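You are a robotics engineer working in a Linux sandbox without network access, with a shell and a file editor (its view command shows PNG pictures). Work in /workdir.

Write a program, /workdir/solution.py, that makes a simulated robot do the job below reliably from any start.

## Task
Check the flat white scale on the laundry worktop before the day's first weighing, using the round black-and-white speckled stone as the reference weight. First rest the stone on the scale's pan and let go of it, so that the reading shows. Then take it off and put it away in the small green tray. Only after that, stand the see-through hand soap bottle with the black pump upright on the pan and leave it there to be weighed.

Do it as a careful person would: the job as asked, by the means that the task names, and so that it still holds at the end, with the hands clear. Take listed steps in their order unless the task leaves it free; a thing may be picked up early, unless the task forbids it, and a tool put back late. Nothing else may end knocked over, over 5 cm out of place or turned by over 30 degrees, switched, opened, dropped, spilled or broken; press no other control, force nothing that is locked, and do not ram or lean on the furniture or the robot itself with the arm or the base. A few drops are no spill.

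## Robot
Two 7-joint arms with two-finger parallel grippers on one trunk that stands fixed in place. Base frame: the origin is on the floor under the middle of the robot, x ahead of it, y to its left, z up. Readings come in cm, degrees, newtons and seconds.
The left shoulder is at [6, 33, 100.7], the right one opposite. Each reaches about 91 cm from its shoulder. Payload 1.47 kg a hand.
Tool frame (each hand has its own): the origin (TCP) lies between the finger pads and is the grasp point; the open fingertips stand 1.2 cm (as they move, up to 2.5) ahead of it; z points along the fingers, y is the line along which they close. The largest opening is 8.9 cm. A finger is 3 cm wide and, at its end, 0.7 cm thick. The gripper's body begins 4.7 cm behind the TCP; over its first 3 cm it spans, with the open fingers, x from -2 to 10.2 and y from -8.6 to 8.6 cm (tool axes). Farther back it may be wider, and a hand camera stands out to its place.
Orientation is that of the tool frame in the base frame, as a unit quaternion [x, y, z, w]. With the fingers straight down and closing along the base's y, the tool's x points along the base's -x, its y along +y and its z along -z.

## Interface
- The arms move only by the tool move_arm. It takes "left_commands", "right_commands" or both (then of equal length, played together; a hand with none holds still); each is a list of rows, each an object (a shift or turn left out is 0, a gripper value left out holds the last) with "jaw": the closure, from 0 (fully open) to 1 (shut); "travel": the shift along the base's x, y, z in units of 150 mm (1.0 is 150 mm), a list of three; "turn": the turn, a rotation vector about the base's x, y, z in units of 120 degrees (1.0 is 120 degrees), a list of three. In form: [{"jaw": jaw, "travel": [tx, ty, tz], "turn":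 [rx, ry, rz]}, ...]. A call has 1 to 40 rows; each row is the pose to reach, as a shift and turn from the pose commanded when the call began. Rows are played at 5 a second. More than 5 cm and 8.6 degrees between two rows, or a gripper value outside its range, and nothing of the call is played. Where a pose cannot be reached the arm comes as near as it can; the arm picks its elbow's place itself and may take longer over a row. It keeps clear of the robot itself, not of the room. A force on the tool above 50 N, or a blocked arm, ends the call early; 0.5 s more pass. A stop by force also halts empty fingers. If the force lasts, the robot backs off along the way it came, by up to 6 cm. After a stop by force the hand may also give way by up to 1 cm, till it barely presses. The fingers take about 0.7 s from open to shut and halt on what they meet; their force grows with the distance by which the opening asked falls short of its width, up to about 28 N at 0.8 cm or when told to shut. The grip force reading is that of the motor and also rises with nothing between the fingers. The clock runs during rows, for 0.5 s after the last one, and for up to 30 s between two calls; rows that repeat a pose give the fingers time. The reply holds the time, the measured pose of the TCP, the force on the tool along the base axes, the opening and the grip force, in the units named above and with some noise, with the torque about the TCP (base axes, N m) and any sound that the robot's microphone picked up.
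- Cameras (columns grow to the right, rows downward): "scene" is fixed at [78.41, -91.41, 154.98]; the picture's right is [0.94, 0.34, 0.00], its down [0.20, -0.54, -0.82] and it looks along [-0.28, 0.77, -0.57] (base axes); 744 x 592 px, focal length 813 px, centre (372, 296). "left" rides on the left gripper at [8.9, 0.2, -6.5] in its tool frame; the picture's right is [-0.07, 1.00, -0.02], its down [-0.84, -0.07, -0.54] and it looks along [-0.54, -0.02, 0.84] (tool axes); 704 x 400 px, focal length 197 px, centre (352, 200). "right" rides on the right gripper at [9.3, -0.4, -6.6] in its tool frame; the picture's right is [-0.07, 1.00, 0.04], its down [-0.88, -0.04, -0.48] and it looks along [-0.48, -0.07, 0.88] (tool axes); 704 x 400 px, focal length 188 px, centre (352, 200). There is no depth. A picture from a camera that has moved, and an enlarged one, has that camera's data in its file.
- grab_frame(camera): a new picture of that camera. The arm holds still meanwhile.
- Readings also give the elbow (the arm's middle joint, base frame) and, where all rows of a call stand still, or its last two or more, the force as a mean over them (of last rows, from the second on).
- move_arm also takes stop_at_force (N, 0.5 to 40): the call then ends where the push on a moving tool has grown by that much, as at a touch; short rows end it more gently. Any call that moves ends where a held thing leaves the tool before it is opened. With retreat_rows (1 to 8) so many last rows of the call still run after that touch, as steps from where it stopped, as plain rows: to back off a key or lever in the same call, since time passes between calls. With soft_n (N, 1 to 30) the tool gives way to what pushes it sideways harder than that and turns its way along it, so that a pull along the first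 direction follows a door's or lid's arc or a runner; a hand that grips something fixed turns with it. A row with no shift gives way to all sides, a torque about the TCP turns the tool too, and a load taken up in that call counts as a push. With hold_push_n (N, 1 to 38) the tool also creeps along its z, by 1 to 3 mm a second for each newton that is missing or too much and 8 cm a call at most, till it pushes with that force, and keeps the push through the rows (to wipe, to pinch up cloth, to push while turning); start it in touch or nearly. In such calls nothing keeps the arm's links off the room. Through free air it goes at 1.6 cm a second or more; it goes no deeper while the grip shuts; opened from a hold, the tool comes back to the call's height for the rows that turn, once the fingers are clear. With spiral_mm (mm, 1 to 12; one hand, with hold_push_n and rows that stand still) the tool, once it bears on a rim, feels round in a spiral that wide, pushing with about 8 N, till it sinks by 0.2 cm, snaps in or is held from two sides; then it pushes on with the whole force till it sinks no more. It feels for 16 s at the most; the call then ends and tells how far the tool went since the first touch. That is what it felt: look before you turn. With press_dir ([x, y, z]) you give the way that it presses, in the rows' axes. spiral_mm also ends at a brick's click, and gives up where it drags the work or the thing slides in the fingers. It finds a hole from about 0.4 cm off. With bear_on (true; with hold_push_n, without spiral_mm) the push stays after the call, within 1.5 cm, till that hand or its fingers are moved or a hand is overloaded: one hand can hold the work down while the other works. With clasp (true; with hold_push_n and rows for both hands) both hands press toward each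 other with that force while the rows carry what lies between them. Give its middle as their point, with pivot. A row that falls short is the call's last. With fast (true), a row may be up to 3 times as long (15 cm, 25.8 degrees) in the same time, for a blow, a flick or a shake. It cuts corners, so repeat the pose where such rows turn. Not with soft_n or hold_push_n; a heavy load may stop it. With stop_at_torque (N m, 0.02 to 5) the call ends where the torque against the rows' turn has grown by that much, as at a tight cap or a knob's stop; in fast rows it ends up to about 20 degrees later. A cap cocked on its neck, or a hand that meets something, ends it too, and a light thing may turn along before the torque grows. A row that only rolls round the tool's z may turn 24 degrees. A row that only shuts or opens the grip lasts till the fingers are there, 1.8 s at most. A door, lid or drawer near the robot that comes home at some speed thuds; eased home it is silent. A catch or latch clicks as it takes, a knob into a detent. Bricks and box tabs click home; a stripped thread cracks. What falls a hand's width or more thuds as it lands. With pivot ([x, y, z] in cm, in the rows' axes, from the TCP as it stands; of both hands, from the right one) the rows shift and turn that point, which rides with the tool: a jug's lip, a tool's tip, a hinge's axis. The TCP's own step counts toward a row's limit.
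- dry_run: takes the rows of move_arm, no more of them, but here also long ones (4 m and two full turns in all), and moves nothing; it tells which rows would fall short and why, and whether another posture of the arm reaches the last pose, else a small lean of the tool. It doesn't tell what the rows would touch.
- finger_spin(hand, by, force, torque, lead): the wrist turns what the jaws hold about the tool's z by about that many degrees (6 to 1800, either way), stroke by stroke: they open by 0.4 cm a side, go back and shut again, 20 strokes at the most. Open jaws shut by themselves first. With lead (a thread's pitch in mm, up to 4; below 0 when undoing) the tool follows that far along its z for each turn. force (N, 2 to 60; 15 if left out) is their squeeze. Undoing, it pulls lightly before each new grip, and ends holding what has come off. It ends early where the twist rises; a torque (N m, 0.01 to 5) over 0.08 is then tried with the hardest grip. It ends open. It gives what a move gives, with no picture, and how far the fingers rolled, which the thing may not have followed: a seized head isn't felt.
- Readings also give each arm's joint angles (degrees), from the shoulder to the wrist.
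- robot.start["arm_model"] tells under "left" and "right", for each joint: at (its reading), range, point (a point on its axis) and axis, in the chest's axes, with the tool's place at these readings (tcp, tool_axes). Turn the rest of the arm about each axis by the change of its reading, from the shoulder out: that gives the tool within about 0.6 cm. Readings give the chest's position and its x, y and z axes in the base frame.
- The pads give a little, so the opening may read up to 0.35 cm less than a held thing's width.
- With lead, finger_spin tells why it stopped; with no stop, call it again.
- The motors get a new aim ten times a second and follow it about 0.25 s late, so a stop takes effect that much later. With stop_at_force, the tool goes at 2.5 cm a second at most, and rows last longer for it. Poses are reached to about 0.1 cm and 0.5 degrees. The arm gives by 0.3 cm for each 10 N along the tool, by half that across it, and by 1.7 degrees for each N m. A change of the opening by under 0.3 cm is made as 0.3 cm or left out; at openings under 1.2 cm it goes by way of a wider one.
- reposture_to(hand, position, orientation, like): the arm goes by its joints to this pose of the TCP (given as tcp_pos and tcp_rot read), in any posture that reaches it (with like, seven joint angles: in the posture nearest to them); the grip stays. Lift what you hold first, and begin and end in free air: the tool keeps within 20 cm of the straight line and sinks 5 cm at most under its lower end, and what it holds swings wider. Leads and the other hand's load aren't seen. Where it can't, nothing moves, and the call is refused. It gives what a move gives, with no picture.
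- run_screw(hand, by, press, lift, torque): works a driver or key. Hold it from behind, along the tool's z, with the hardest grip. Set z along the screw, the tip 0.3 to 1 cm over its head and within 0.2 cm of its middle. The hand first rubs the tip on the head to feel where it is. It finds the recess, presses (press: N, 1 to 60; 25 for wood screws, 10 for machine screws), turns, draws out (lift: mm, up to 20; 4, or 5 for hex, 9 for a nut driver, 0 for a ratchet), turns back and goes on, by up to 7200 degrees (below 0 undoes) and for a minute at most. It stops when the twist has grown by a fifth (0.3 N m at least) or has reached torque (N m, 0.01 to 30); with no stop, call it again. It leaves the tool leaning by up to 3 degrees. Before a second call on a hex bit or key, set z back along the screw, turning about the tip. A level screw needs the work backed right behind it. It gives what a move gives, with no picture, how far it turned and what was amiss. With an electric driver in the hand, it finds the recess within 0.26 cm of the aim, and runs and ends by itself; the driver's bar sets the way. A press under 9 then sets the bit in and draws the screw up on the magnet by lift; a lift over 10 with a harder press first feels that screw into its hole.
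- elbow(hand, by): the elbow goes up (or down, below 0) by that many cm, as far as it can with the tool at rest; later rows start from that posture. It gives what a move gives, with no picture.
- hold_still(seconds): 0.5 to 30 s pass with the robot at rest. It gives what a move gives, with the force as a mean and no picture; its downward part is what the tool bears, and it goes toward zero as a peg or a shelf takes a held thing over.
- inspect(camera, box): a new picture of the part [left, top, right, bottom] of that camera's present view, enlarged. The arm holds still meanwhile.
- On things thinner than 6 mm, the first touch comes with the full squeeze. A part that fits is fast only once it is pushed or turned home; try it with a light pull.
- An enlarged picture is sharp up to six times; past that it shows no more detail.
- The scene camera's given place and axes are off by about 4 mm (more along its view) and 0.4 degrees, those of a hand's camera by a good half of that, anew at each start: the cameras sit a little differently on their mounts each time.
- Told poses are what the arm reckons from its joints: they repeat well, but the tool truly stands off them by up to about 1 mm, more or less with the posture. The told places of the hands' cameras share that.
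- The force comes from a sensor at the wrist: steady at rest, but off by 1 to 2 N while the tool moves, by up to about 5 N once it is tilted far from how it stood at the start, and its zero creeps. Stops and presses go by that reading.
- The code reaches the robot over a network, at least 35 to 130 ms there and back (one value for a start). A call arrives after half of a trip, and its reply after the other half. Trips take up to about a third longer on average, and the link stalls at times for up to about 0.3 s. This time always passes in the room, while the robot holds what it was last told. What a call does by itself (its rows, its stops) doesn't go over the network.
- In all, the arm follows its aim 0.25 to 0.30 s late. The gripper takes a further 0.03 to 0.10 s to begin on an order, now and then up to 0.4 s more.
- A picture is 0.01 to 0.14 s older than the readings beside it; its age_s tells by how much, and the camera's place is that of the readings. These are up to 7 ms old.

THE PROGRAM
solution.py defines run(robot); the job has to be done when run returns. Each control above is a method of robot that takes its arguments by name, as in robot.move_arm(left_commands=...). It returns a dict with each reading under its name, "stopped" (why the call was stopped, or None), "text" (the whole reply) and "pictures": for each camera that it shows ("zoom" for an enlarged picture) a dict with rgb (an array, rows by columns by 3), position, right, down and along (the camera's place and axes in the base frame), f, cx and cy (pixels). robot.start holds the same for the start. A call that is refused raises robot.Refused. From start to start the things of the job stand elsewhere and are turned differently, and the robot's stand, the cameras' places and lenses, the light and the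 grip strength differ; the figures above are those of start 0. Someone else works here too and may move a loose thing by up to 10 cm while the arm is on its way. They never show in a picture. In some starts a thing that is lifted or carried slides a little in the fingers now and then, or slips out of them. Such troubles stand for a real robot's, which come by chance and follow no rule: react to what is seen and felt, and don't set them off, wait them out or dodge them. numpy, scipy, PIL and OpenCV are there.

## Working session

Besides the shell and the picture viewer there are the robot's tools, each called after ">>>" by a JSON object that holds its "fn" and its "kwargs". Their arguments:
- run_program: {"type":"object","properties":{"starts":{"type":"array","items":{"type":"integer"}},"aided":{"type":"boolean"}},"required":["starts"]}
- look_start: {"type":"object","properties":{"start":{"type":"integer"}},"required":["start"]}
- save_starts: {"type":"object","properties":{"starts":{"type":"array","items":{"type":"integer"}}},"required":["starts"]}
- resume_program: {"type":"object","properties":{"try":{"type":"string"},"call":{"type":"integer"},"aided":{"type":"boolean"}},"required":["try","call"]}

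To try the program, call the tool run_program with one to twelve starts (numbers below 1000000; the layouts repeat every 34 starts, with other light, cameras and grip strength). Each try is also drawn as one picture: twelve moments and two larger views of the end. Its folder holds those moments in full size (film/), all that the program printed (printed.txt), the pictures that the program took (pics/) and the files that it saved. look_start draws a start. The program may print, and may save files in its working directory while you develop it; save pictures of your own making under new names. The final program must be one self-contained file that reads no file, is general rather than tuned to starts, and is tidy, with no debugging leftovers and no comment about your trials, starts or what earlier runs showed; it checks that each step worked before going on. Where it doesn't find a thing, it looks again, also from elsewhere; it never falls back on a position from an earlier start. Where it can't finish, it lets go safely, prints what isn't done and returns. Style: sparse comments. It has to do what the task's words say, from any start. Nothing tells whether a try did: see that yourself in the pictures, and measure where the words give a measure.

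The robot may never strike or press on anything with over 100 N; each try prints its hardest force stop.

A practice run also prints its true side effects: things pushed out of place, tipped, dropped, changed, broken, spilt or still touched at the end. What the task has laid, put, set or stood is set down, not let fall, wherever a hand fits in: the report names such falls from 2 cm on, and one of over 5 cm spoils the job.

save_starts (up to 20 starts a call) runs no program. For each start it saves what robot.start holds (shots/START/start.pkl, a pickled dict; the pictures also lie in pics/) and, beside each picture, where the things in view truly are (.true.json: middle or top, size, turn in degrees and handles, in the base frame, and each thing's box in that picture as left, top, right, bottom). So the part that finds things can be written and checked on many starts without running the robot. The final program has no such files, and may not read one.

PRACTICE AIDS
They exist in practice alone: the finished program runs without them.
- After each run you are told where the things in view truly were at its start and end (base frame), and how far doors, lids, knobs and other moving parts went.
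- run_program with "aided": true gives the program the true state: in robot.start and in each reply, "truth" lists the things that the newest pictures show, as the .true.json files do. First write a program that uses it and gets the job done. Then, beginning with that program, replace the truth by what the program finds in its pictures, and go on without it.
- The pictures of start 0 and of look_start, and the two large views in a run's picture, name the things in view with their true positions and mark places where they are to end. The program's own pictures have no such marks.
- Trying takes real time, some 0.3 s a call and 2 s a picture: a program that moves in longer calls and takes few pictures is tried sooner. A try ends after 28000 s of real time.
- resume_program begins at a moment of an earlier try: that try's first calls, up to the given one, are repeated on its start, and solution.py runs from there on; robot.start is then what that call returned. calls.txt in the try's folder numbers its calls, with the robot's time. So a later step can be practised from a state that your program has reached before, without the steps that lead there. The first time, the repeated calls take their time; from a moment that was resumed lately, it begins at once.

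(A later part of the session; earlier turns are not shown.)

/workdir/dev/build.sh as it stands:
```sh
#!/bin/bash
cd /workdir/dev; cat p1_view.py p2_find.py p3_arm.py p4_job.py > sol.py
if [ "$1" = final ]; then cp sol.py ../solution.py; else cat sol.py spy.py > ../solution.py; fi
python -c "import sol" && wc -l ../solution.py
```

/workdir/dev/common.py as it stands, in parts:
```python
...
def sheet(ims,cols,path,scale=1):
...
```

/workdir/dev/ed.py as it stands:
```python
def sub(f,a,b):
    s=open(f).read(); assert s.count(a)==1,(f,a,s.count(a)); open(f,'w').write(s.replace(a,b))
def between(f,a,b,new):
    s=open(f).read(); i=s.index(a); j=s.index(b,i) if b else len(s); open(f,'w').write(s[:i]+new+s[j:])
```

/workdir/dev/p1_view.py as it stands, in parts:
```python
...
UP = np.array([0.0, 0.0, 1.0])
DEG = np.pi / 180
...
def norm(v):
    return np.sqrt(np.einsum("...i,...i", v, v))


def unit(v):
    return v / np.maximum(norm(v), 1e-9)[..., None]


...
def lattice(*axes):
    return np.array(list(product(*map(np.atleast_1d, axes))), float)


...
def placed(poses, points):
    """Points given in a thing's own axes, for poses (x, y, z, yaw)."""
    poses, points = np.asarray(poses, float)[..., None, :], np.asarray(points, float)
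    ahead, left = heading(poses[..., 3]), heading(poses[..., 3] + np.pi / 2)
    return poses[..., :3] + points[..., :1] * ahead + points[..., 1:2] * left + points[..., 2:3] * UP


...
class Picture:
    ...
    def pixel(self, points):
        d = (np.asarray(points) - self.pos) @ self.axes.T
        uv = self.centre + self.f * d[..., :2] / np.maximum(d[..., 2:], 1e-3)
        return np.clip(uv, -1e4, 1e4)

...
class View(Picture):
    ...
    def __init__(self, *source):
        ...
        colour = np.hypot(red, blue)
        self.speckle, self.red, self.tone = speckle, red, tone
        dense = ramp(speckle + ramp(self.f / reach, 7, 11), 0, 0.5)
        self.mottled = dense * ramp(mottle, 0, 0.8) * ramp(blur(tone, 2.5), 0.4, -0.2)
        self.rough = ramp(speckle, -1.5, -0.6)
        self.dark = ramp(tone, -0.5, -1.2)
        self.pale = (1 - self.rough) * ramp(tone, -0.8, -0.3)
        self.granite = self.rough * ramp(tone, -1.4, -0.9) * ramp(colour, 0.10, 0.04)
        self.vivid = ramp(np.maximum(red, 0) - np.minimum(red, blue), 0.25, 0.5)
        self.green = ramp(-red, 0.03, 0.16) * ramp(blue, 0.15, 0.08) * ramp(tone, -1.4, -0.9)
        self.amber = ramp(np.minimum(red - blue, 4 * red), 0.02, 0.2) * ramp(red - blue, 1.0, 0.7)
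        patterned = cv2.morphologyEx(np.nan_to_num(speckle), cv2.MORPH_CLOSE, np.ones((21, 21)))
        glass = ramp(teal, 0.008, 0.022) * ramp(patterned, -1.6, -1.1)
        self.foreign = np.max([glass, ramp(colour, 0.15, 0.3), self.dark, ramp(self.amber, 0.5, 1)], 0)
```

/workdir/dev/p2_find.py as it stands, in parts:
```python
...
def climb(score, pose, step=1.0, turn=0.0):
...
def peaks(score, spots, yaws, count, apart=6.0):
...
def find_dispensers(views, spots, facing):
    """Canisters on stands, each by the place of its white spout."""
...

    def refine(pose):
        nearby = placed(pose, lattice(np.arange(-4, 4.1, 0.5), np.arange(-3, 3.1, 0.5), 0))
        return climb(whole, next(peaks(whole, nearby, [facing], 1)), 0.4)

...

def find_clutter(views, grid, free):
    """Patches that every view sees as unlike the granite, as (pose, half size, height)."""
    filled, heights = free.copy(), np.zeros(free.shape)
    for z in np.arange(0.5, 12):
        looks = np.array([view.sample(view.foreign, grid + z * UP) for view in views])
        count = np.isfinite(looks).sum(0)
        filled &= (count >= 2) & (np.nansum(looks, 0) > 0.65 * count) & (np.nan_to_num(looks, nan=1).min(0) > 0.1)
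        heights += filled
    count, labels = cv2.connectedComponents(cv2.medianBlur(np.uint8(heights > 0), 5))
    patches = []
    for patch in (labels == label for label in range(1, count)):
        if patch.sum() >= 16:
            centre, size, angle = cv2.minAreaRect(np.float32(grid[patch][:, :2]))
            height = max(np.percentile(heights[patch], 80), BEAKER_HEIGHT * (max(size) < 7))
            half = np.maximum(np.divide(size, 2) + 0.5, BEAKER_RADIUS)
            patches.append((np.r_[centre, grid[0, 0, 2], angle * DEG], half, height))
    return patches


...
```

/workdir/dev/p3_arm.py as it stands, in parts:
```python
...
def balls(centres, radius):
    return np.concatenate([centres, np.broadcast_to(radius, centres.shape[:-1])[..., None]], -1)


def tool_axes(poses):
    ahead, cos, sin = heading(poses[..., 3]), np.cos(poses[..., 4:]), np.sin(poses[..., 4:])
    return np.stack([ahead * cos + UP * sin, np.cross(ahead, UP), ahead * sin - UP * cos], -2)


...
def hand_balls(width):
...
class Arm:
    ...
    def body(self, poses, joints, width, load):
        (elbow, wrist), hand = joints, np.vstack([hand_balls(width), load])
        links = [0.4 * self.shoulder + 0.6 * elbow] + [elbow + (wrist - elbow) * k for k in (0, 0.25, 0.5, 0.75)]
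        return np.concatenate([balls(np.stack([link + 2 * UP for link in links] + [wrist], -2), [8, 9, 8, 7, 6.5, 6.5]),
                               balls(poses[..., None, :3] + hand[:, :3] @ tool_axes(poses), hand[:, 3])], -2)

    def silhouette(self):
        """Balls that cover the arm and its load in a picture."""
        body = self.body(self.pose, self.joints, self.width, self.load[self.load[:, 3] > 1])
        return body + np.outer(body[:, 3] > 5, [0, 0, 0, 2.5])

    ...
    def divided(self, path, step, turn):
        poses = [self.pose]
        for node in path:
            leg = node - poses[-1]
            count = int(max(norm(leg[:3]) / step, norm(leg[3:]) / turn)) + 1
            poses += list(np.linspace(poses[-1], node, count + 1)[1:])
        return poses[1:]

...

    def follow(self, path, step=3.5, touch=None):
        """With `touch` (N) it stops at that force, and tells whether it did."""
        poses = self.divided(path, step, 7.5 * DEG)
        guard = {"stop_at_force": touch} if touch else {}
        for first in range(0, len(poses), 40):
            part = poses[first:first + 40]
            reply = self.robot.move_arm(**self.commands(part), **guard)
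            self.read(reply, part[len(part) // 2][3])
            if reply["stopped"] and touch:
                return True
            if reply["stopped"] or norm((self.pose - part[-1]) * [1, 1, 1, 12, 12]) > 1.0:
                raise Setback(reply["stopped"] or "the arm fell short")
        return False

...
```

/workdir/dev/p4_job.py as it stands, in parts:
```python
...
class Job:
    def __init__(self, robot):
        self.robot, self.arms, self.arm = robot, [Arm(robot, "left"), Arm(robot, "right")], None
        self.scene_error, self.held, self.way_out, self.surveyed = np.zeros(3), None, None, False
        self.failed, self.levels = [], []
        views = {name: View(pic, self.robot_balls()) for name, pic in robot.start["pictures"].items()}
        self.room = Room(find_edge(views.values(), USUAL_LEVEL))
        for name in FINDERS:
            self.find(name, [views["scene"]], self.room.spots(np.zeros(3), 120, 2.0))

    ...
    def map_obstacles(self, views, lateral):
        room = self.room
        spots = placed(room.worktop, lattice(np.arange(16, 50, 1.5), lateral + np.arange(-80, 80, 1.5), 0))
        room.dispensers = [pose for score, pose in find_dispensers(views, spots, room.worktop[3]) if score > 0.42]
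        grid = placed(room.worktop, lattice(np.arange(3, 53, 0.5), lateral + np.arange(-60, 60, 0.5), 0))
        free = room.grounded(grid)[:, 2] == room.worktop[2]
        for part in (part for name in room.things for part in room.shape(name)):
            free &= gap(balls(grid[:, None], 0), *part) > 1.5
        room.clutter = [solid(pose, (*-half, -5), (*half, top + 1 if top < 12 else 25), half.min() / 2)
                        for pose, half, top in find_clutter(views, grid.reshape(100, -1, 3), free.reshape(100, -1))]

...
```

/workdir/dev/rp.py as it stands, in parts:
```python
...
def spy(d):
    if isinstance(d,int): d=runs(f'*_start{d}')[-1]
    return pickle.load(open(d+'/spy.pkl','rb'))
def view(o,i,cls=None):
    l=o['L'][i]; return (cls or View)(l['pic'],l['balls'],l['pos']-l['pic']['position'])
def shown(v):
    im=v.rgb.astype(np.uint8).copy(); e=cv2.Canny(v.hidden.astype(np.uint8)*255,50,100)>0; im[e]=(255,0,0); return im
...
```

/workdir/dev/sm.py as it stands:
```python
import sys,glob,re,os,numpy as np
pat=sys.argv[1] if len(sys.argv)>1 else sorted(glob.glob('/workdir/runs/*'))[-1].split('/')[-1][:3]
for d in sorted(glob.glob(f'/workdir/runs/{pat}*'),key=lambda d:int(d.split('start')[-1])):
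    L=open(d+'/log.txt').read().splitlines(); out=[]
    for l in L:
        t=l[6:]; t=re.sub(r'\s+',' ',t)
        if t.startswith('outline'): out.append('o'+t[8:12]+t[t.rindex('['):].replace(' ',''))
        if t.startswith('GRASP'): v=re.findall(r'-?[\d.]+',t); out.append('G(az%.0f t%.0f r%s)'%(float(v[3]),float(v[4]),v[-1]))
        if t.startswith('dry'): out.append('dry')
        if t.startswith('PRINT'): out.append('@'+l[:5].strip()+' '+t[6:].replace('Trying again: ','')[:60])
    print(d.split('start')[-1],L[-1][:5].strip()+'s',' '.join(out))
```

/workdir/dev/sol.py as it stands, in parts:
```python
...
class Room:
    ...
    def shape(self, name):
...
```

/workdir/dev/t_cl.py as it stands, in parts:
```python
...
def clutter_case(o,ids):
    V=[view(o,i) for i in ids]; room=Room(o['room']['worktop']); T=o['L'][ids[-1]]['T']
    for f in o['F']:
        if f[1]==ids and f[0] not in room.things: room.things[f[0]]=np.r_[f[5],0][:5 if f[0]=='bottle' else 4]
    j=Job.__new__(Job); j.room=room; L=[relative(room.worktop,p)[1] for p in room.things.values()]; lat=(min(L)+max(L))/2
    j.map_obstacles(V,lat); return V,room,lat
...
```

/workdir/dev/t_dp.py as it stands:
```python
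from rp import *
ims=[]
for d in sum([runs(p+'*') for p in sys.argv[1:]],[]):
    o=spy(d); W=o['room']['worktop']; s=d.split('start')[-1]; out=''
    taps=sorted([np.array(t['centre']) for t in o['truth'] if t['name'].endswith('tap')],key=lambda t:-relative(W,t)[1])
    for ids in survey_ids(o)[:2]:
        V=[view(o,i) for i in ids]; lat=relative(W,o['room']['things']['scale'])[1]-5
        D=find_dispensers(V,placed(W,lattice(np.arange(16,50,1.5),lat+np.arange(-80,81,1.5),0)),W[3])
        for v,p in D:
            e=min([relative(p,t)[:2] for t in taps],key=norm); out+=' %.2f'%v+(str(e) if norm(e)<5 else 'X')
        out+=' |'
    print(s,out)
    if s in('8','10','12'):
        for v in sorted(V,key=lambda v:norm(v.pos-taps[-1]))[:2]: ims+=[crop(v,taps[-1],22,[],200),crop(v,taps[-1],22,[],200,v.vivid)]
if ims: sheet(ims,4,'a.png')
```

View /workdir/dev/a.png

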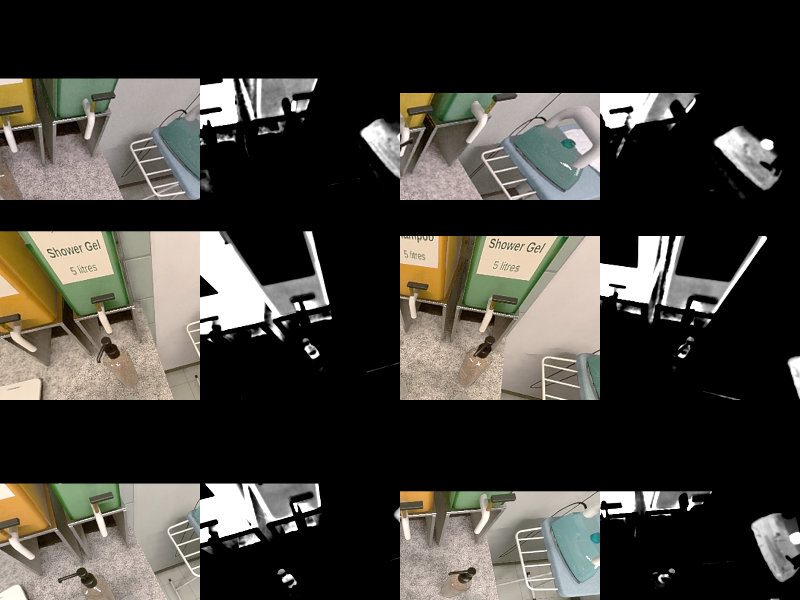

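```bash
cd /workdir/dev && python - <<'E'
from ed import *
f='p2_find.py'
between(f,'    def refine(pose):\n        nearby = placed(pose, lattice(np.arange(-4','def find_clutter','''    return [climb(whole, pose, 0.4) for pose in peaks(whole, spots, [facing], 3, 13.0)]


''')
sub('p1_view.py','np.minimum(red, blue), 0.25, 0.5)','np.minimum(red, blue), 0.15, 0.35)')
between('p4_job.py','        spots = placed(room.worktop, lattice(np.arange(16, 50','        grid = placed(room.worktop, lattice(np.arange(3, 53','''        spots = placed(room.worktop, lattice(np.arange(20, 48, 0.6), lateral + np.arange(-80, 80, 0.6), 0))
        self.sightings += find_dispensers(views, spots, room.worktop[3])
        room.dispensers = []
        for score, pose in sorted(self.sightings, key=lambda sighting: -sighting[0]):
            if score > 0.45 and all(norm((pose - other)[:2]) > 13 for other in room.dispensers):
                room.dispensers.append(pose)
''')
sub('p4_job.py','self.failed, self.levels = [], []','self.failed, self.levels, self.sightings = [], [], []')
sub('t_cl.py','j.room=room;','j.room=room; j.sightings=[];')
sub('t_dp.py','np.arange(16,50,1.5),lat+np.arange(-80,81,1.5)','np.arange(20,48,.6),lat+np.arange(-80,81,.6)')
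E
./build.sh; time python t_dp.py 013 014 022
```

```text
1153 ../solution.py
1  0.88[ 1.2 -1.6] 0.73[ 1.3 -1.3] 0.24X | 0.87[ 1.1 -1.3] 0.73[ 1.3 -1.1] 0.20X |
2  0.63[ 0.4 -1.2] 0.30X 0.21X | 0.73[ 0.5 -1.1] 0.73[ 0.3 -0.8] 0.24X |
3  0.71[-0.  -1.4] 0.71[ 0.1 -1.4] 0.22X | 0.74[ 0. -1.] 0.67[ 0.2 -0.9] 0.18X |
4  0.89[ 0.6 -1.8] 0.80[ 0.7 -1.6] 0.28X | 0.88[ 0.7 -1.5] 0.84[ 1.1 -1.9] 0.22X |
5  0.99[ 0.8 -1.5] 0.82[ 0.6 -1.4] 0.12X | 0.89[ 0.7 -1. ] 0.77[ 0.7 -1.7] 0.13X |
6  0.69[ 1.  -1.4] 0.56[ 1.1 -1.1] 0.23X | 0.83[ 0.9 -1.2] 0.67[ 0.8 -1. ] 0.22X |
7  0.75[ 0.5 -1.3] 0.74[ 0.9 -1.9] 0.26X | 0.83[ 0.6 -1.1] 0.79[ 0.6 -1.2] 0.22X |
10  0.70[ 0.1 -1.1] 0.62[-0.1 -0.4] 0.29X | 0.73[ 0.2 -0.7] 0.72[ 0.  -0.5] 0.19X |
11  0.93[ 0.2 -1.3] 0.80[-0.2 -0.7] 0.25X | 0.93[ 0.3 -1.2] 0.84[ 1.5 -1.6] 0.40X |
12  0.80[ 0.7 -0.8] 0.76[ 0.6 -0.9] 0.17X | 0.78[ 0.8 -0.9] 0.77[ 0.7 -0.8] 0.15X |
5  0.87[ 2.  -1.6] 0.79[ 0.2 -1.2] 0.15X | 0.90[ 0.8 -1.4] 0.77[ 0.8 -1.7] 0.13X |
8  0.81[ 0.2 -1.5] 0.77[ 0.1 -1.2] 0.41X | 0.79[ 0.7 -1.4] 0.76[ 0.3 -1. ] 0.22X |
9  0.80[ 0.3 -1.4] 0.74[ 0.4 -1. ] 0.21X | 0.82[ 0.5 -1. ] 0.72[ 0.6 -1.2] 0.34X |
real	0m13.762s
user	0m13.631s
sys	0m0.405s
```

```bash
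cd /workdir/dev && sed -i 's/score > 0.45 and all/score > 0.48 and all/' p4_job.py && ./build.sh && python - <<'E'
from rp import *
o=spy(10); ids=[i for i,l in enumerate(o['L']) if l['pic']['f']>400 and l['pic']['rgb'].shape[0]>500][-2:]
sheet([shown(view(o,i,Picture)) for i in ids],2,'a.png',.65)
E
```

```text
1153 ../solution.py
```

View /workdir/dev/a.png

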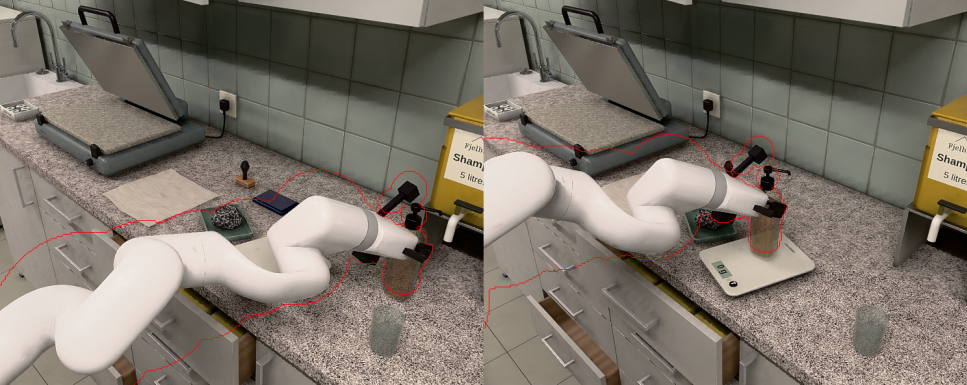

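```bash
cd /workdir/dev && python - <<'E'
from rp import *
ims=[]
for s,pick in((10,-1),(12,1),(5,2),(9,3),(5,-1),(12,-1)):
    o=spy(s); i=[i for i,l in enumerate(o['L']) if l['pic']['f']>400 and l['pic']['rgb'].shape[0]>500 and norm(l['pos']-o['L'][0]['pos'])<9][pick]; v=view(o,i,Picture); B=o['L'][i]['balls']
    k=np.flatnonzero(B[:,3]==10.5); k=k[2]; arm=B[k:k+6].copy(); arm[:,3]-=2.5; fl=B[k:][np.isclose(B[k:,3],7.7)][0]; hd=B[k:][np.isclose(B[k:,3],4.8)][0]
    e,w=arm[1,:3]-2*UP,arm[5,:3]; n=unit(np.cross(w-fl[:3],hd[:3]-fl[:3])); im=v.rgb.astype(np.uint8).copy()
    def c(p,r,col): cv2.circle(im,tuple(np.int32(v.pixel(p))),int(v.f*r/((p-v.pos)@v.axes[2])),col,2)
    for b in arm: c(b[:3],b[3],(255,0,0))
    for t in(.6,.95): c(e+(w-e)*t+7*n,5,(0,160,0)); c(e+(w-e)*t-7*n,5,(0,0,255))
    u=np.int32(v.pixel(e+(w-e)*.7)); im=np.pad(im,((300,300),(300,300),(0,0)))[u[1]+130:u[1]+470,u[0]+80:u[0]+520]; ims.append(im)
sheet(ims,3,'a.png',.7)
E
```

```text
(no output)
```

View /workdir/dev/a.png

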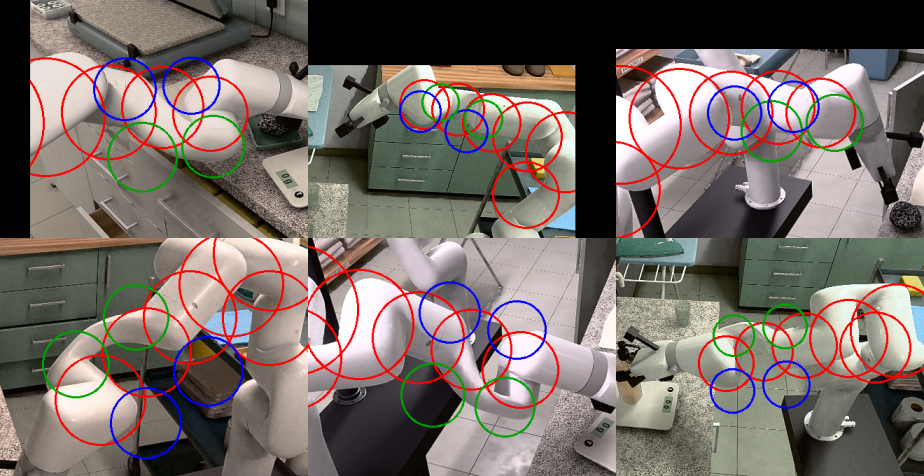

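```bash
cd /workdir/dev && python - <<'E'
from ed import *
between('p3_arm.py','        (elbow, wrist), hand = joints','    def silhouette','''        (elbow, wrist), axes, hand = joints, tool_axes(poses), np.vstack([hand_balls(width), load])
        links = [0.4 * self.shoulder + 0.6 * elbow] + [elbow + (wrist - elbow) * k for k in (0, 0.25, 0.5, 0.75)]
        hinge = unit(np.cross(wrist - poses[..., :3], axes[..., 2, :]))
        bulges = [0.12 * elbow + 0.88 * wrist + side * hinge for side in (-7, 7)]
        centres = np.stack([link + 2 * UP for link in links] + bulges + [wrist], -2)
        return np.concatenate([balls(centres, [8, 9, 8, 7, 6.5, 5, 5, 6.5]),
                               balls(poses[..., None, :3] + hand[:, :3] @ axes, hand[:, 3])], -2)

''')
sub('p3_arm.py','step=3.5','step=2.5')
sub('p3_arm.py','self.divided(path, step, 7.5 * DEG)','self.divided(path, step, 6 * DEG)')
E
./build.sh
```

```text
1156 ../solution.py
```

>>> {"fn": "run_program", "kwargs": {"starts": [39,13,14,15,16,17,18], "aided": true}}

```text
start 39: the program ran to its end; ended at 1472 s after 1307 calls; force stops 0; side effects: none; picture: runs/023_start39/film.png
truly, at the start (base frame, cm): massage stone middle [53.8, 15.2, 92.6], turned -28.0 degrees; bench scale pan top [70.0, -10.0, 92.1], turned -108.0 degrees; trinket tray middle [71.7, 11.6, 91.1], turned -176.0 degrees; hand soap bottle middle [55.9, -45.9, 99.5], turned -169.0 degrees; bench scale tare button middle [58.5, -12.1, 92.2], slid to -0.0 (shut 0.0, open 0.2); hand soap pump middle [55.5, -45.0, 110.4], slid to -0.0 (shut 0.0, open 1.1); refill beaker middle [61.9, -40.1, 94.1], turned 91.0 degrees; bench scale middle [68.3, -9.4, 91.2], turned -108.0 degrees; linen guest cloth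 middle [64.1, 34.1, 90.4], its own corners [[76.6, 21.9, 90.4], [76.5, 45.7, 90.4], [52.3, 45.9, 90.4], [52.4, 22.0, 90.5]], 100% lying open
truly, at the end (base frame, cm): massage stone middle [70.2, -10.3, 94.4], turned -96.0 degrees; bench scale pan top [70.0, -10.0, 92.1], turned -108.0 degrees; trinket tray middle [71.7, 11.6, 91.1], turned -176.0 degrees; hand soap bottle middle [55.9, -45.9, 99.5], turned -169.0 degrees; hand soap pump middle [55.5, -45.0, 110.4], slid to -0.0 (shut 0.0, open 1.1); refill beaker middle [62.3, -60.1, 94.1], turned 91.0 degrees; refill beaker middle [61.9, -40.1, 94.1], turned 91.0 degrees; shower gel canister tap middle [83.4, -61.0, 111.8], turned to 0.0 degrees (shut 0.0, open 90.0); shampoo canister tap middle [82.9, -41.0, 111.8], turned to 0.0 degrees (shut 0.0, open 90.0); press dial middle [56.8, 60.8, 93.8], turned to 0.0 degrees (shut 0.0, open 180.0)
truly, parts that move: bench scale tare button slides from 0 (shut) to 2 (open) mm: -0 at the start, -0 to -0 on the way, -0 at the end; hand soap pump slides from 0 (shut) to 11 (open) mm: -0 at the start, -0 to -0 on the way, -0 at the end; press dial turns from 0 (shut) to 180 (open) degrees: 0 at the start, 0 to 0 on the way, 0 at the end; shower gel canister tap turns from 0 (shut) to 90 (open) degrees: 0 at the start, 0 to 0 on the way, 0 at the end; shampoo canister tap turns from 0 (shut) to 90 (open) degrees: 0 at the start, 0 to 0 on the way, 0 at the end; laundry unit third top drawer slides from 0 (shut) to 390 (open) mm: 0 at the start, 0 to 0 on the way, 0 at the end; laundry unit third third drawer slides from 0 (shut) to 390 (open) mm: 0 at the start, 0 to 0 on the way, 0 at the end
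Trying again: the stone doesn't show clearly.
Trying again: the stone doesn't show clearly.
Trying again: the stone doesn't show clearly.
Trying again: the stone doesn't show clearly.
Trying again: the stone doesn't show clearly.
Trying again: the stone doesn't show clearly.
Trying again: the stone doesn't show clearly.
Trying again: the stone doesn't show clearly.
Trying again: the stone doesn't show clearly.
Trying again: the stone doesn't show clearly.
Giving up: too many setbacks.
Not done: stone to the tray, bottle to the scale

start 13: the program ran to its end; ended at 605 s after 525 calls; force stops 0; side effects: none; picture: runs/023_start13/film.png
truly, at the start (base frame, cm): massage stone middle [28.6, -49.9, 91.3], turned -142.0 degrees; bench scale pan top [43.9, -63.0, 90.9], turned -134.0 degrees; trinket tray middle [62.0, -37.3, 89.9], turned 5.0 degrees; hand soap bottle middle [22.1, -89.7, 98.2], turned -62.0 degrees; hand soap pump middle [21.5, -90.3, 109.1], slid to -0.0 (shut 0.0, open 1.1); refill beaker middle [18.0, -68.0, 92.8], turned -7.0 degrees; shampoo canister tap middle [37.4, -84.6, 110.5], turned to 0.0 degrees (shut 0.0, open 90.0); refill beaker middle [9.3, -85.9, 92.8], turned 51.0 degrees; shower gel canister tap middle [24.8, -100.2, 110.5], turned to 0.0 degrees (shut 0.0, open 90.0); bench scale tare button middle [32.5, -59.8, 91.0], slid to -0.0 (shut 0.0, open 0.2); bench scale middle [42.6, -61.7, 90.0], turned -134.0 degrees
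truly, at the end (base frame, cm): massage stone middle [44.2, -62.4, 93.1], turned -149.0 degrees; bench scale pan top [43.9, -63.0, 90.9], turned -134.0 degrees; trinket tray middle [62.0, -37.3, 89.9], turned 5.0 degrees; hand soap bottle middle [22.1, -89.7, 98.2], turned -62.0 degrees; bench scale middle [42.6, -61.7, 90.0], turned -134.0 degrees; bench scale tare button middle [32.5, -59.8, 91.0], slid to -0.0 (shut 0.0, open 0.2); refill beaker middle [18.0, -68.0, 92.8], turned -7.0 degrees; ink pad middle [71.3, -66.4, 89.8], turned 35.0 degrees; hand soap pump middle [21.5, -90.3, 109.1], slid to -0.0 (shut 0.0, open 1.1); check stamp middle [81.5, -50.7, 92.8], turned -129.0 degrees; laundry unit third top drawer middle [61.4, -38.6, 73.9], slid to 0.0 (shut 0.0, open 39.0); shower gel canister tap middle [24.8, -100.2, 110.5], turned to 0.0 degrees (shut 0.0, open 90.0); refill beaker middle [9.3, -85.9, 92.8], turned 51.0 degrees
truly, parts that move: hand soap pump slides from 0 (shut) to 11 (open) mm: -0 at the start, -0 to -0 on the way, -0 at the end; shampoo canister tap turns from 0 (shut) to 90 (open) degrees: 0 at the start, 0 to 0 on the way, 0 at the end; shower gel canister tap turns from 0 (shut) to 90 (open) degrees: 0 at the start, 0 to 0 on the way, 0 at the end; bench scale tare button slides from 0 (shut) to 2 (open) mm: -0 at the start, -0 to -0 on the way, -0 at the end; laundry unit third top drawer slides from 0 (shut) to 390 (open) mm: 0 at the start, 0 to 0 on the way, 0 at the end
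Trying again: the stone is no longer where it was.
Trying again: the stone is no longer where it was.
Trying again: the stone is no longer where it was.
Trying again: the stone is no longer where it was.
Trying again: the stone is no longer where it was.
Trying again: the stone is no longer where it was.
Trying again: the stone is no longer where it was.
Trying again: the stone doesn't show clearly.
Trying again: the stone is no longer where it was.
Trying again: the stone is no longer where it was.
Giving up: too many setbacks.
Not done: stone to the tray, bottle to the scale

start 14: the program ran to its end; ended at 345 s after 379 calls; force stops 0; side effects: none; picture: runs/023_start14/film.png
truly, at the start (base frame, cm): massage stone middle [66.0, 11.2, 92.9], turned -128.0 degrees; bench scale pan top [70.9, -27.3, 92.5], turned -105.0 degrees; trinket tray middle [71.7, -4.5, 91.5], turned 63.0 degrees; hand soap bottle middle [70.0, -55.4, 99.8], turned 54.0 degrees; bench scale tare button middle [59.4, -29.9, 92.6], slid to -0.0 (shut 0.0, open 0.2); press dial middle [59.3, 56.2, 94.2], turned to 0.0 degrees (shut 0.0, open 180.0); refill beaker middle [58.1, -44.9, 94.4], turned 88.0 degrees
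truly, at the end (base frame, cm): massage stone middle [70.9, -27.3, 94.7], turned -133.0 degrees; bench scale pan top [70.9, -27.3, 92.5], turned -105.0 degrees; trinket tray middle [71.7, -4.5, 91.5], turned 63.0 degrees; hand soap bottle middle [70.0, -55.4, 99.8], turned 54.0 degrees; bench scale middle [69.2, -26.9, 91.6], turned -105.0 degrees; bench scale tare button middle [59.4, -29.9, 92.6], slid to -0.0 (shut 0.0, open 0.2); shampoo canister tap middle [79.0, -47.1, 112.1], turned to 0.0 degrees (shut 0.0, open 90.0); refill beaker middle [58.1, -44.9, 94.4], turned 88.0 degrees; ink pad middle [88.5, -14.2, 91.4], turned 108.0 degrees; hand soap pump middle [70.9, -55.8, 110.7], slid to -0.0 (shut 0.0, open 1.1); shower gel canister tap middle [78.2, -67.0, 112.1], turned to 0.0 degrees (shut 0.0, open 90.0); press dial middle [59.3, 56.2, 94.2], turned to 0.0 degrees (shut 0.0, open 180.0); refill beaker middle [57.3, -64.9, 94.4], turned 88.0 degrees; check stamp middle [94.1, 5.5, 94.4], turned -92.0 degrees; laundry unit third top drawer middle [70.8, 4.2, 75.5], slid to 0.0 (shut 0.0, open 39.0)
truly, parts that move: bench scale tare button slides from 0 (shut) to 2 (open) mm: -0 at the start, -0 to -0 on the way, -0 at the end; press dial turns from 0 (shut) to 180 (open) degrees: 0 at the start, 0 to 0 on the way, 0 at the end; hand soap pump slides from 0 (shut) to 11 (open) mm: -0 at the start, -0 to -0 on the way, -0 at the end; shower gel canister tap turns from 0 (shut) to 90 (open) degrees: 0 at the start, 0 to 0 on the way, 0 at the end; shampoo canister tap turns from 0 (shut) to 90 (open) degrees: 0 at the start, 0 to 0 on the way, 0 at the end; laundry unit third top drawer slides from 0 (shut) to 390 (open) mm: 0 at the start, 0 to 0 on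 the way, 0 at the end; laundry unit third third drawer slides from 0 (shut) to 390 (open) mm: 0 at the start, 0 to 0 on the way, 0 at the end
Trying again: the stone is no longer where it was.
Trying again: the stone is no longer where it was.
Trying again: the stone is no longer where it was.
Trying again: the stone is no longer where it was.
Trying again: the stone is no longer where it was.
Trying again: the stone is no longer where it was.
Trying again: the stone is no longer where it was.
Trying again: the stone is no longer where it was.
Trying again: the stone is no longer where it was.
Trying again: the stone is no longer where it was.
Trying again: the stone is no longer where it was.
Trying again: the stone is no longer where it was.
Giving up: too many setbacks.
Not done: stone to the tray, bottle to the scale

start 15: the program ran to its end; ended at 253 s after 190 calls; force stops 0; side effects: none; picture: runs/023_start15/film.png
truly, at the start (base frame, cm): massage stone middle [42.3, -74.1, 91.5], turned 132.0 degrees; bench scale pan top [27.6, -84.0, 91.0], turned -149.0 degrees; trinket tray middle [60.3, -67.6, 90.0], turned 149.0 degrees; hand soap bottle middle [0.9, -99.3, 98.4], turned 115.0 degrees; bench scale tare button middle [17.6, -77.9, 91.1], slid to -0.0 (shut 0.0, open 0.2); bench scale middle [26.7, -82.5, 90.1], turned -149.0 degrees; hand soap pump middle [1.6, -98.7, 109.3], slid to -0.0 (shut 0.0, open 1.1); shampoo canister tap middle [8.6, -107.0, 110.7], turned to 0.0 degrees (shut 0.0, open 90.0); refill beaker middle [-5.2, -91.1, 93.0], turned 44.0 degrees
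truly, at the end (base frame, cm): massage stone middle [60.4, -67.5, 91.9], turned 83.0 degrees; bench scale pan top [27.6, -84.0, 91.0], turned -149.0 degrees; trinket tray middle [60.3, -67.6, 90.0], turned 149.0 degrees; hand soap bottle middle [27.5, -83.9, 100.2], turned 108.0 degrees; bench scale tare button middle [17.6, -77.9, 91.1], slid to -0.0 (shut 0.0, open 0.2); hand soap pump middle [28.3, -83.4, 111.1], slid to -0.0 (shut 0.0, open 1.1); bench scale middle [26.7, -82.5, 90.1], turned -149.0 degrees; refill beaker middle [-5.2, -91.1, 93.0], turned 44.0 degrees; shampoo canister tap middle [8.6, -107.0, 110.7], turned to 0.0 degrees (shut 0.0, open 90.0)
truly, parts that move: bench scale tare button slides from 0 (shut) to 2 (open) mm: -0 at the start, -0 to -0 on the way, -0 at the end; hand soap pump slides from 0 (shut) to 11 (open) mm: -0 at the start, -0 to -0 on the way, -0 at the end; shampoo canister tap turns from 0 (shut) to 90 (open) degrees: 0 at the start, 0 to 0 on the way, 0 at the end; press dial turns from 0 (shut) to 180 (open) degrees: 0 at the start, 0 to 0 on the way, 0 at the end; shower gel canister tap turns from 0 (shut) to 90 (open) degrees: 0 at the start, 0 to 0 on the way, 0 at the end; laundry unit third top drawer slides from 0 (shut) to 390 (open) mm: 0 at the start, 0 to 0 on the way, 0 at the end; laundry unit third third drawer slides from 0 (shut) to 390 (open) mm: 0 at the start, 0 to 0 on the way, 0 at the end
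Done.

start 16: the program ran to its end; ended at 1298 s after 1096 calls; force stops 0; side effects: none; picture: runs/023_start16/film.png
truly, at the start (base frame, cm): massage stone middle [51.2, -28.5, 91.5], turned -131.0 degrees; bench scale pan top [41.3, -54.9, 91.1], turned -133.0 degrees; trinket tray middle [60.1, -42.5, 90.1], turned -124.0 degrees; hand soap bottle middle [34.2, -70.9, 98.4], turned 95.0 degrees; hand soap pump middle [35.1, -70.6, 109.3], slid to -0.0 (shut 0.0, open 1.1); bench scale tare button middle [29.9, -51.8, 91.2], slid to -0.0 (shut 0.0, open 0.2); bench scale middle [39.9, -53.6, 90.2], turned -133.0 degrees
truly, at the end (base frame, cm): massage stone middle [41.5, -54.9, 93.3], turned -137.0 degrees; bench scale pan top [41.3, -54.9, 91.1], turned -133.0 degrees; trinket tray middle [60.1, -42.5, 90.1], turned -124.0 degrees; hand soap bottle middle [34.2, -70.9, 98.4], turned 95.0 degrees; linen guest cloth middle [70.5, -19.8, 89.3], its own corners [[71.5, -37.3, 89.4], [87.6, -19.6, 89.4], [69.8, -3.2, 89.3], [53.8, -20.8, 89.4]], 100% lying open; bench scale middle [39.9, -53.6, 90.2], turned -133.0 degrees; bench scale tare button middle [29.9, -51.8, 91.2], slid to -0.0 (shut 0.0, open 0.2)
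truly, parts that move: hand soap pump slides from 0 (shut) to 11 (open) mm: -0 at the start, -0 to -0 on the way, -0 at the end; bench scale tare button slides from 0 (shut) to 2 (open) mm: -0 at the start, -0 to -0 on the way, -0 at the end; shampoo canister tap turns from 0 (shut) to 90 (open) degrees: 0 at the start, 0 to 0 on the way, 0 at the end; shower gel canister tap turns from 0 (shut) to 90 (open) degrees: 0 at the start, 0 to 0 on the way, 0 at the end; laundry unit third top drawer slides from 0 (shut) to 390 (open) mm: 0 at the start, 0 to 0 on the way, 0 at the end; laundry unit third third drawer slides from 0 (shut) to 390 (open) mm: 0 at the start, 0 to 0 on the way, 0 at the end
Trying again: the stone doesn't show clearly.
Trying again: the stone doesn't show clearly.
Trying again: the stone doesn't show clearly.
Trying again: the stone doesn't show clearly.
Trying again: the stone doesn't show clearly.
Trying again: the stone doesn't show clearly.
Trying again: the stone doesn't show clearly.
Trying again: the stone doesn't show clearly.
Trying again: the stone doesn't show clearly.
Giving up: too many setbacks.
Not done: stone to the scale, stone to the tray, bottle to the scale

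start 17: the program ran to its end; ended at 249 s after 205 calls; force stops 0; side effects: none; picture: runs/023_start17/film.png
truly, at the start (base frame, cm): massage stone middle [53.4, 9.1, 93.0], turned -64.0 degrees; bench scale pan top [66.7, -14.7, 92.6], turned -97.0 degrees; trinket tray middle [71.3, 5.3, 91.6], turned -161.0 degrees; hand soap bottle middle [73.1, -31.4, 100.0], turned 163.0 degrees; bench scale tare button middle [55.7, -18.9, 92.7], slid to -0.0 (shut 0.0, open 0.2); linen guest cloth middle [63.9, 30.4, 90.9], its own corners [[76.3, 18.0, 90.9], [76.4, 41.9, 90.9], [52.3, 42.3, 90.9], [52.1, 18.4, 90.9]], 100% lying open; hand soap pump middle [73.1, -30.5, 110.9], slid to -0.0 (shut 0.0, open 1.1)
truly, at the end (base frame, cm): massage stone middle [71.6, 5.3, 93.4], turned -77.0 degrees; bench scale pan top [66.7, -14.7, 92.6], turned -97.0 degrees; trinket tray middle [71.3, 5.3, 91.6], turned -161.0 degrees; hand soap bottle middle [66.8, -14.7, 101.8], turned 164.0 degrees; hand soap pump middle [66.8, -13.8, 112.7], slid to -0.0 (shut 0.0, open 1.1); bench scale tare button middle [55.7, -18.9, 92.7], slid to -0.0 (shut 0.0, open 0.2); bench scale middle [64.9, -14.4, 91.7], turned -97.0 degrees; press dial middle [56.9, 57.1, 94.3], turned to 0.0 degrees (shut 0.0, open 180.0); refill beaker middle [61.1, -43.8, 94.6], turned 91.0 degrees
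truly, parts that move: bench scale tare button slides from 0 (shut) to 2 (open) mm: -0 at the start, -0 to -0 on the way, -0 at the end; hand soap pump slides from 0 (shut) to 11 (open) mm: -0 at the start, -0 to -0 on the way, -0 at the end; press dial turns from 0 (shut) to 180 (open) degrees: 0 at the start, 0 to 0 on the way, 0 at the end; shampoo canister tap turns from 0 (shut) to 90 (open) degrees: 0 at the start, 0 to 0 on the way, 0 at the end; shower gel canister tap turns from 0 (shut) to 90 (open) degrees: 0 at the start, 0 to 0 on the way, 0 at the end; laundry unit third top drawer slides from 0 (shut) to 390 (open) mm: 0 at the start, 0 to 0 on the way, 0 at the end; laundry unit third third drawer slides from 0 (shut) to 390 (open) mm: 0 at the start, 0 to 0 on the way, 0 at the end
Trying again: the bottle slipped from the fingers.
Done.

start 18: the program ran to its end; ended at 102 s after 352 calls; force stops 0; side effects: none; picture: runs/023_start18/film.png
truly, at the start (base frame, cm): massage stone middle [-1.4, 64.3, 92.8], turned 129.0 degrees; bench scale pan top [37.8, 77.9, 92.3], turned -12.0 degrees; trinket tray middle [15.4, 77.8, 91.3], turned -123.0 degrees; hand soap bottle middle [59.0, 78.1, 99.7], turned -132.0 degrees; bench scale middle [37.5, 76.1, 91.4], turned -12.0 degrees; bench scale tare button middle [41.1, 66.6, 92.4], slid to -0.0 (shut 0.0, open 0.2); shampoo canister tap middle [51.3, 87.8, 112.0], turned to 0.0 degrees (shut 0.0, open 90.0); ink pad middle [22.1, 99.2, 91.2], turned 142.0 degrees; check stamp middle [4.4, 97.2, 94.3], turned 4.0 degrees; hand soap pump middle [58.1, 78.5, 110.6], slid to -0.0 (shut 0.0, open 1.1); refill beaker middle [53.6, 64.4, 94.3], turned 139.0 degrees
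truly, at the end (base frame, cm): massage stone middle [-1.4, 64.3, 92.8], turned 129.0 degrees; bench scale pan top [37.8, 77.9, 92.3], turned -12.0 degrees; trinket tray middle [15.4, 77.8, 91.3], turned -123.0 degrees; hand soap bottle middle [59.0, 78.1, 99.7], turned -132.0 degrees; bench scale middle [37.5, 76.1, 91.4], turned -12.0 degrees; bench scale tare button middle [41.1, 66.6, 92.4], slid to -0.0 (shut 0.0, open 0.2); shampoo canister tap middle [51.3, 87.8, 112.0], turned to 0.0 degrees (shut 0.0, open 90.0); lid middle [57.0, -44.1, 95.3], turned -176.0 degrees; check stamp middle [4.4, 97.2, 94.3], turned 4.0 degrees; ink pad middle [22.1, 99.2, 91.2], turned 142.0 degrees; hand soap pump middle [58.1, 78.5, 110.6], slid to -0.0 (shut 0.0, open 1.1); body lotion bottle middle [57.0, -44.1, 91.4], turned -176.0 degrees; lid middle [63.0, -43.7, 95.3], turned -176.0 degrees; refill beaker middle [53.6, 64.4, 94.3], turned 139.0 degrees
truly, parts that move: bench scale tare button slides from 0 (shut) to 2 (open) mm: -0 at the start, -0 to -0 on the way, -0 at the end; shampoo canister tap turns from 0 (shut) to 90 (open) degrees: 0 at the start, 0 to 0 on the way, 0 at the end; hand soap pump slides from 0 (shut) to 11 (open) mm: -0 at the start, -0 to -0 on the way, -0 at the end
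Trying again: no view of the worktop.
Trying again: no view of the worktop.
Trying again: no view of the worktop.
Trying again: no view of the worktop.
Trying again: no view of the worktop.
Trying again: no view of the worktop.
Trying again: no view of the worktop.
Trying again: no view of the worktop.
Trying again: no view of the worktop.
Trying again: no view of the worktop.
Giving up: too many setbacks.
Not done: stone to the scale, stone to the tray, bottle to the scale
```

```bash
cd /workdir/dev && python sm.py
```

```text
13 604.5s o0.78[-0.14,0.49,0.05] G(az10 t0 r5.) o0.84[-0.05,0.44,0.1] G(az10 t0 r2.6) @164.1 the stone is no longer where it was. o0.87[-0.2,0.41,0.1] G(az0 t0 r2.6) @185.7 the stone is no longer where it was. o0.87[-0.16,0.4,0.1] G(az-0 t0 r2.6) @209.6 the stone is no longer where it was. o0.87[-0.15,0.42,0.1] G(az-0 t0 r2.6) @233.7 the stone is no longer where it was. o0.84[-0.1,0.45,0.13] G(az10 t0 r2.6) @336.8 the stone is no longer where it was. o0.87[-0.17,0.41,0.13] G(az-0 t0 r2.6) @361.5 the stone is no longer where it was. o0.86[-0.13,0.38,0.13] G(az0 t0 r2.6) @385.1 the stone is no longer where it was. @546.7 the stone doesn't show clearly. o0.84[-0.12,0.42,0.1] G(az10 t0 r2.6) @572.7 the stone is no longer where it was. o0.86[-0.21,0.39,0.1] G(az0 t0 r2.5) @596.7 the stone is no longer where it was. @604.5 Giving up: too many setbacks. @604.5 Not done: stone to the tray, bottle to the scale
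14 344.8s o0.85[0.08,0.31,-0.1] G(az30 t20 r2.9) @48.5 the stone is no longer where it was. o0.86[0.09,0.31,-0.1] G(az30 t20 r2.9) @68.3 the stone is no longer where it was. o0.85[0.1,0.28,-0.1] G(az30 t20 r2.9) o0.84[-0.04,0.23,-0.1] G(az20 t20 r2.4) @153.6 the stone is no longer where it was. o0.86[-0.11,0.33,-0.1] G(az20 t20 r2.4) @173.5 the stone is no longer where it was. o0.86[-0.06,0.3,-0.1] G(az20 t20 r2.4) @193.2 the stone is no longer where it was. o0.85[-0.09,0.31,-0.1] G(az20 t20 r2.3) @214.2 the stone is no longer where it was. o0.85[-0.1,0.3,-0.1] G(az20 t20 r2.3) @235.9 the stone is no longer where it was. o0.86[-0.08,0.32,-0.1] G(az20 t20 r2.3) @256.4 the stone is no longer where it was. o0.85[-0.12,0.33,-0.1] G(az10 t20 r2.3) @277.9 the stone is no longer where it was. o0.87[-0.06,0.29,-0.1] G(az10 t20 r2.3) @298.1 the stone is no longer where it was. o0.86[-0.05,0.27,-0.1] G(az10 t20 r2.3) @317.9 the stone is no longer where it was. o0.87[-0.06,0.3,-0.1] G(az20 t20 r2.3) @337.7 the stone is no longer where it was. @344.8 Giving up: too many setbacks. @344.8 Not done: stone to the tray, bottle to the scale
15 252.9s o0.81[0.51,0.01,-0.05] G(az-80 t0 r2.1) o0.84[0.54,-0.05,-0.05] G(az-70 t0 r2.4) G(az-80 t57 r1.) @252.9 Done.
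16 1298.s o0.75[-0.09,0.32,0.05] G(az20 t0 r2.) @220.6 the stone doesn't show clearly. @354.7 the stone doesn't show clearly. @487.6 the stone doesn't show clearly. @620.7 the stone doesn't show clearly. @755.8 the stone doesn't show clearly. @888.2 the stone doesn't show clearly.
17 248.9s o0.81[-0.33,-0.09,0.05] G(az80 t0 r2.2) o0.84[-0.12,0.02,0.05] G(az70 t30 r2.9) G(az20 t62 r0.1) @191.9 the bottle slipped from the fingers. G(az20 t62 r0.1) @248.9 Done.
18 102.2s dry dry dry dry dry dry dry dry dry dry dry dry dry dry dry dry dry dry dry dry dry dry dry dry dry dry dry dry dry dry dry dry @11.4 no view of the worktop. dry dry dry dry dry dry dry dry dry dry dry dry dry dry dry dry dry dry dry dry dry dry dry dry dry dry dry dry dry dry dry dry @20.4 no view of the worktop. dry dry dry dry dry dry dry dry dry dry dry dry dry dry dry dry dry dry dry dry dry dry dry dry dry dry dry dry dry dry dry dry @29.6 no view of the worktop. dry dry dry dry dry dry dry dry dry dry dry dry dry dry dry dry dry dry dry dry dry dry dry dry dry dry dry dry dry dry dry dry @38.8 no view of the worktop. dry dry dry dry dry dry dry dry dry dry dry dry dry dry dry dry dry dry dry dry dry dry dry dry dry dry dry dry dry dry dry dry @47.6 no view of the worktop. dry dry dry dry dry dry dry dry dry dry dry dry dry dry dry dry dry dry dry dry dry dry dry dry dry dry dry dry dry dry dry dry @56.5 no view of the worktop. dry dry dry dry dry dry dry dry dry dry dry dry dry dry dry dry dry dry dry dry dry dry dry dry dry dry dry dry dry dry dry dry @65.5 no view of the worktop. dry dry dry dry dry dry dry dry dry dry dry dry dry dry dry dry dry dry dry dry dry dry dry dry dry dry dry dry dry dry dry dry @74.5 no view of the worktop. dry dry dry dry dry dry dry dry dry dry dry dry dry dry dry dry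 dry dry dry dry dry dry dry dry dry dry dry dry dry dry dry dry @83.5 no view of the worktop. dry dry dry dry dry dry dry dry dry dry dry dry dry dry dry dry dry dry dry dry dry dry dry dry dry dry dry dry dry dry dry dry @92.6 no view of the worktop. @102.2 Giving up: too many setbacks. @102.2 Not done: stone to the scale, stone to the tray, bottle to t
39 1471.s o0.81[-0.3,-0.01,-0.05] G(az110 t10 r3.1) @310.8 the stone doesn't show clearly. @437.2 the stone doesn't show clearly. @564.1 the stone doesn't show clearly. @693.5 the stone doesn't show clearly. @823.6 the stone doesn't show clearly. @948.5 the stone doesn't show clearly.
```

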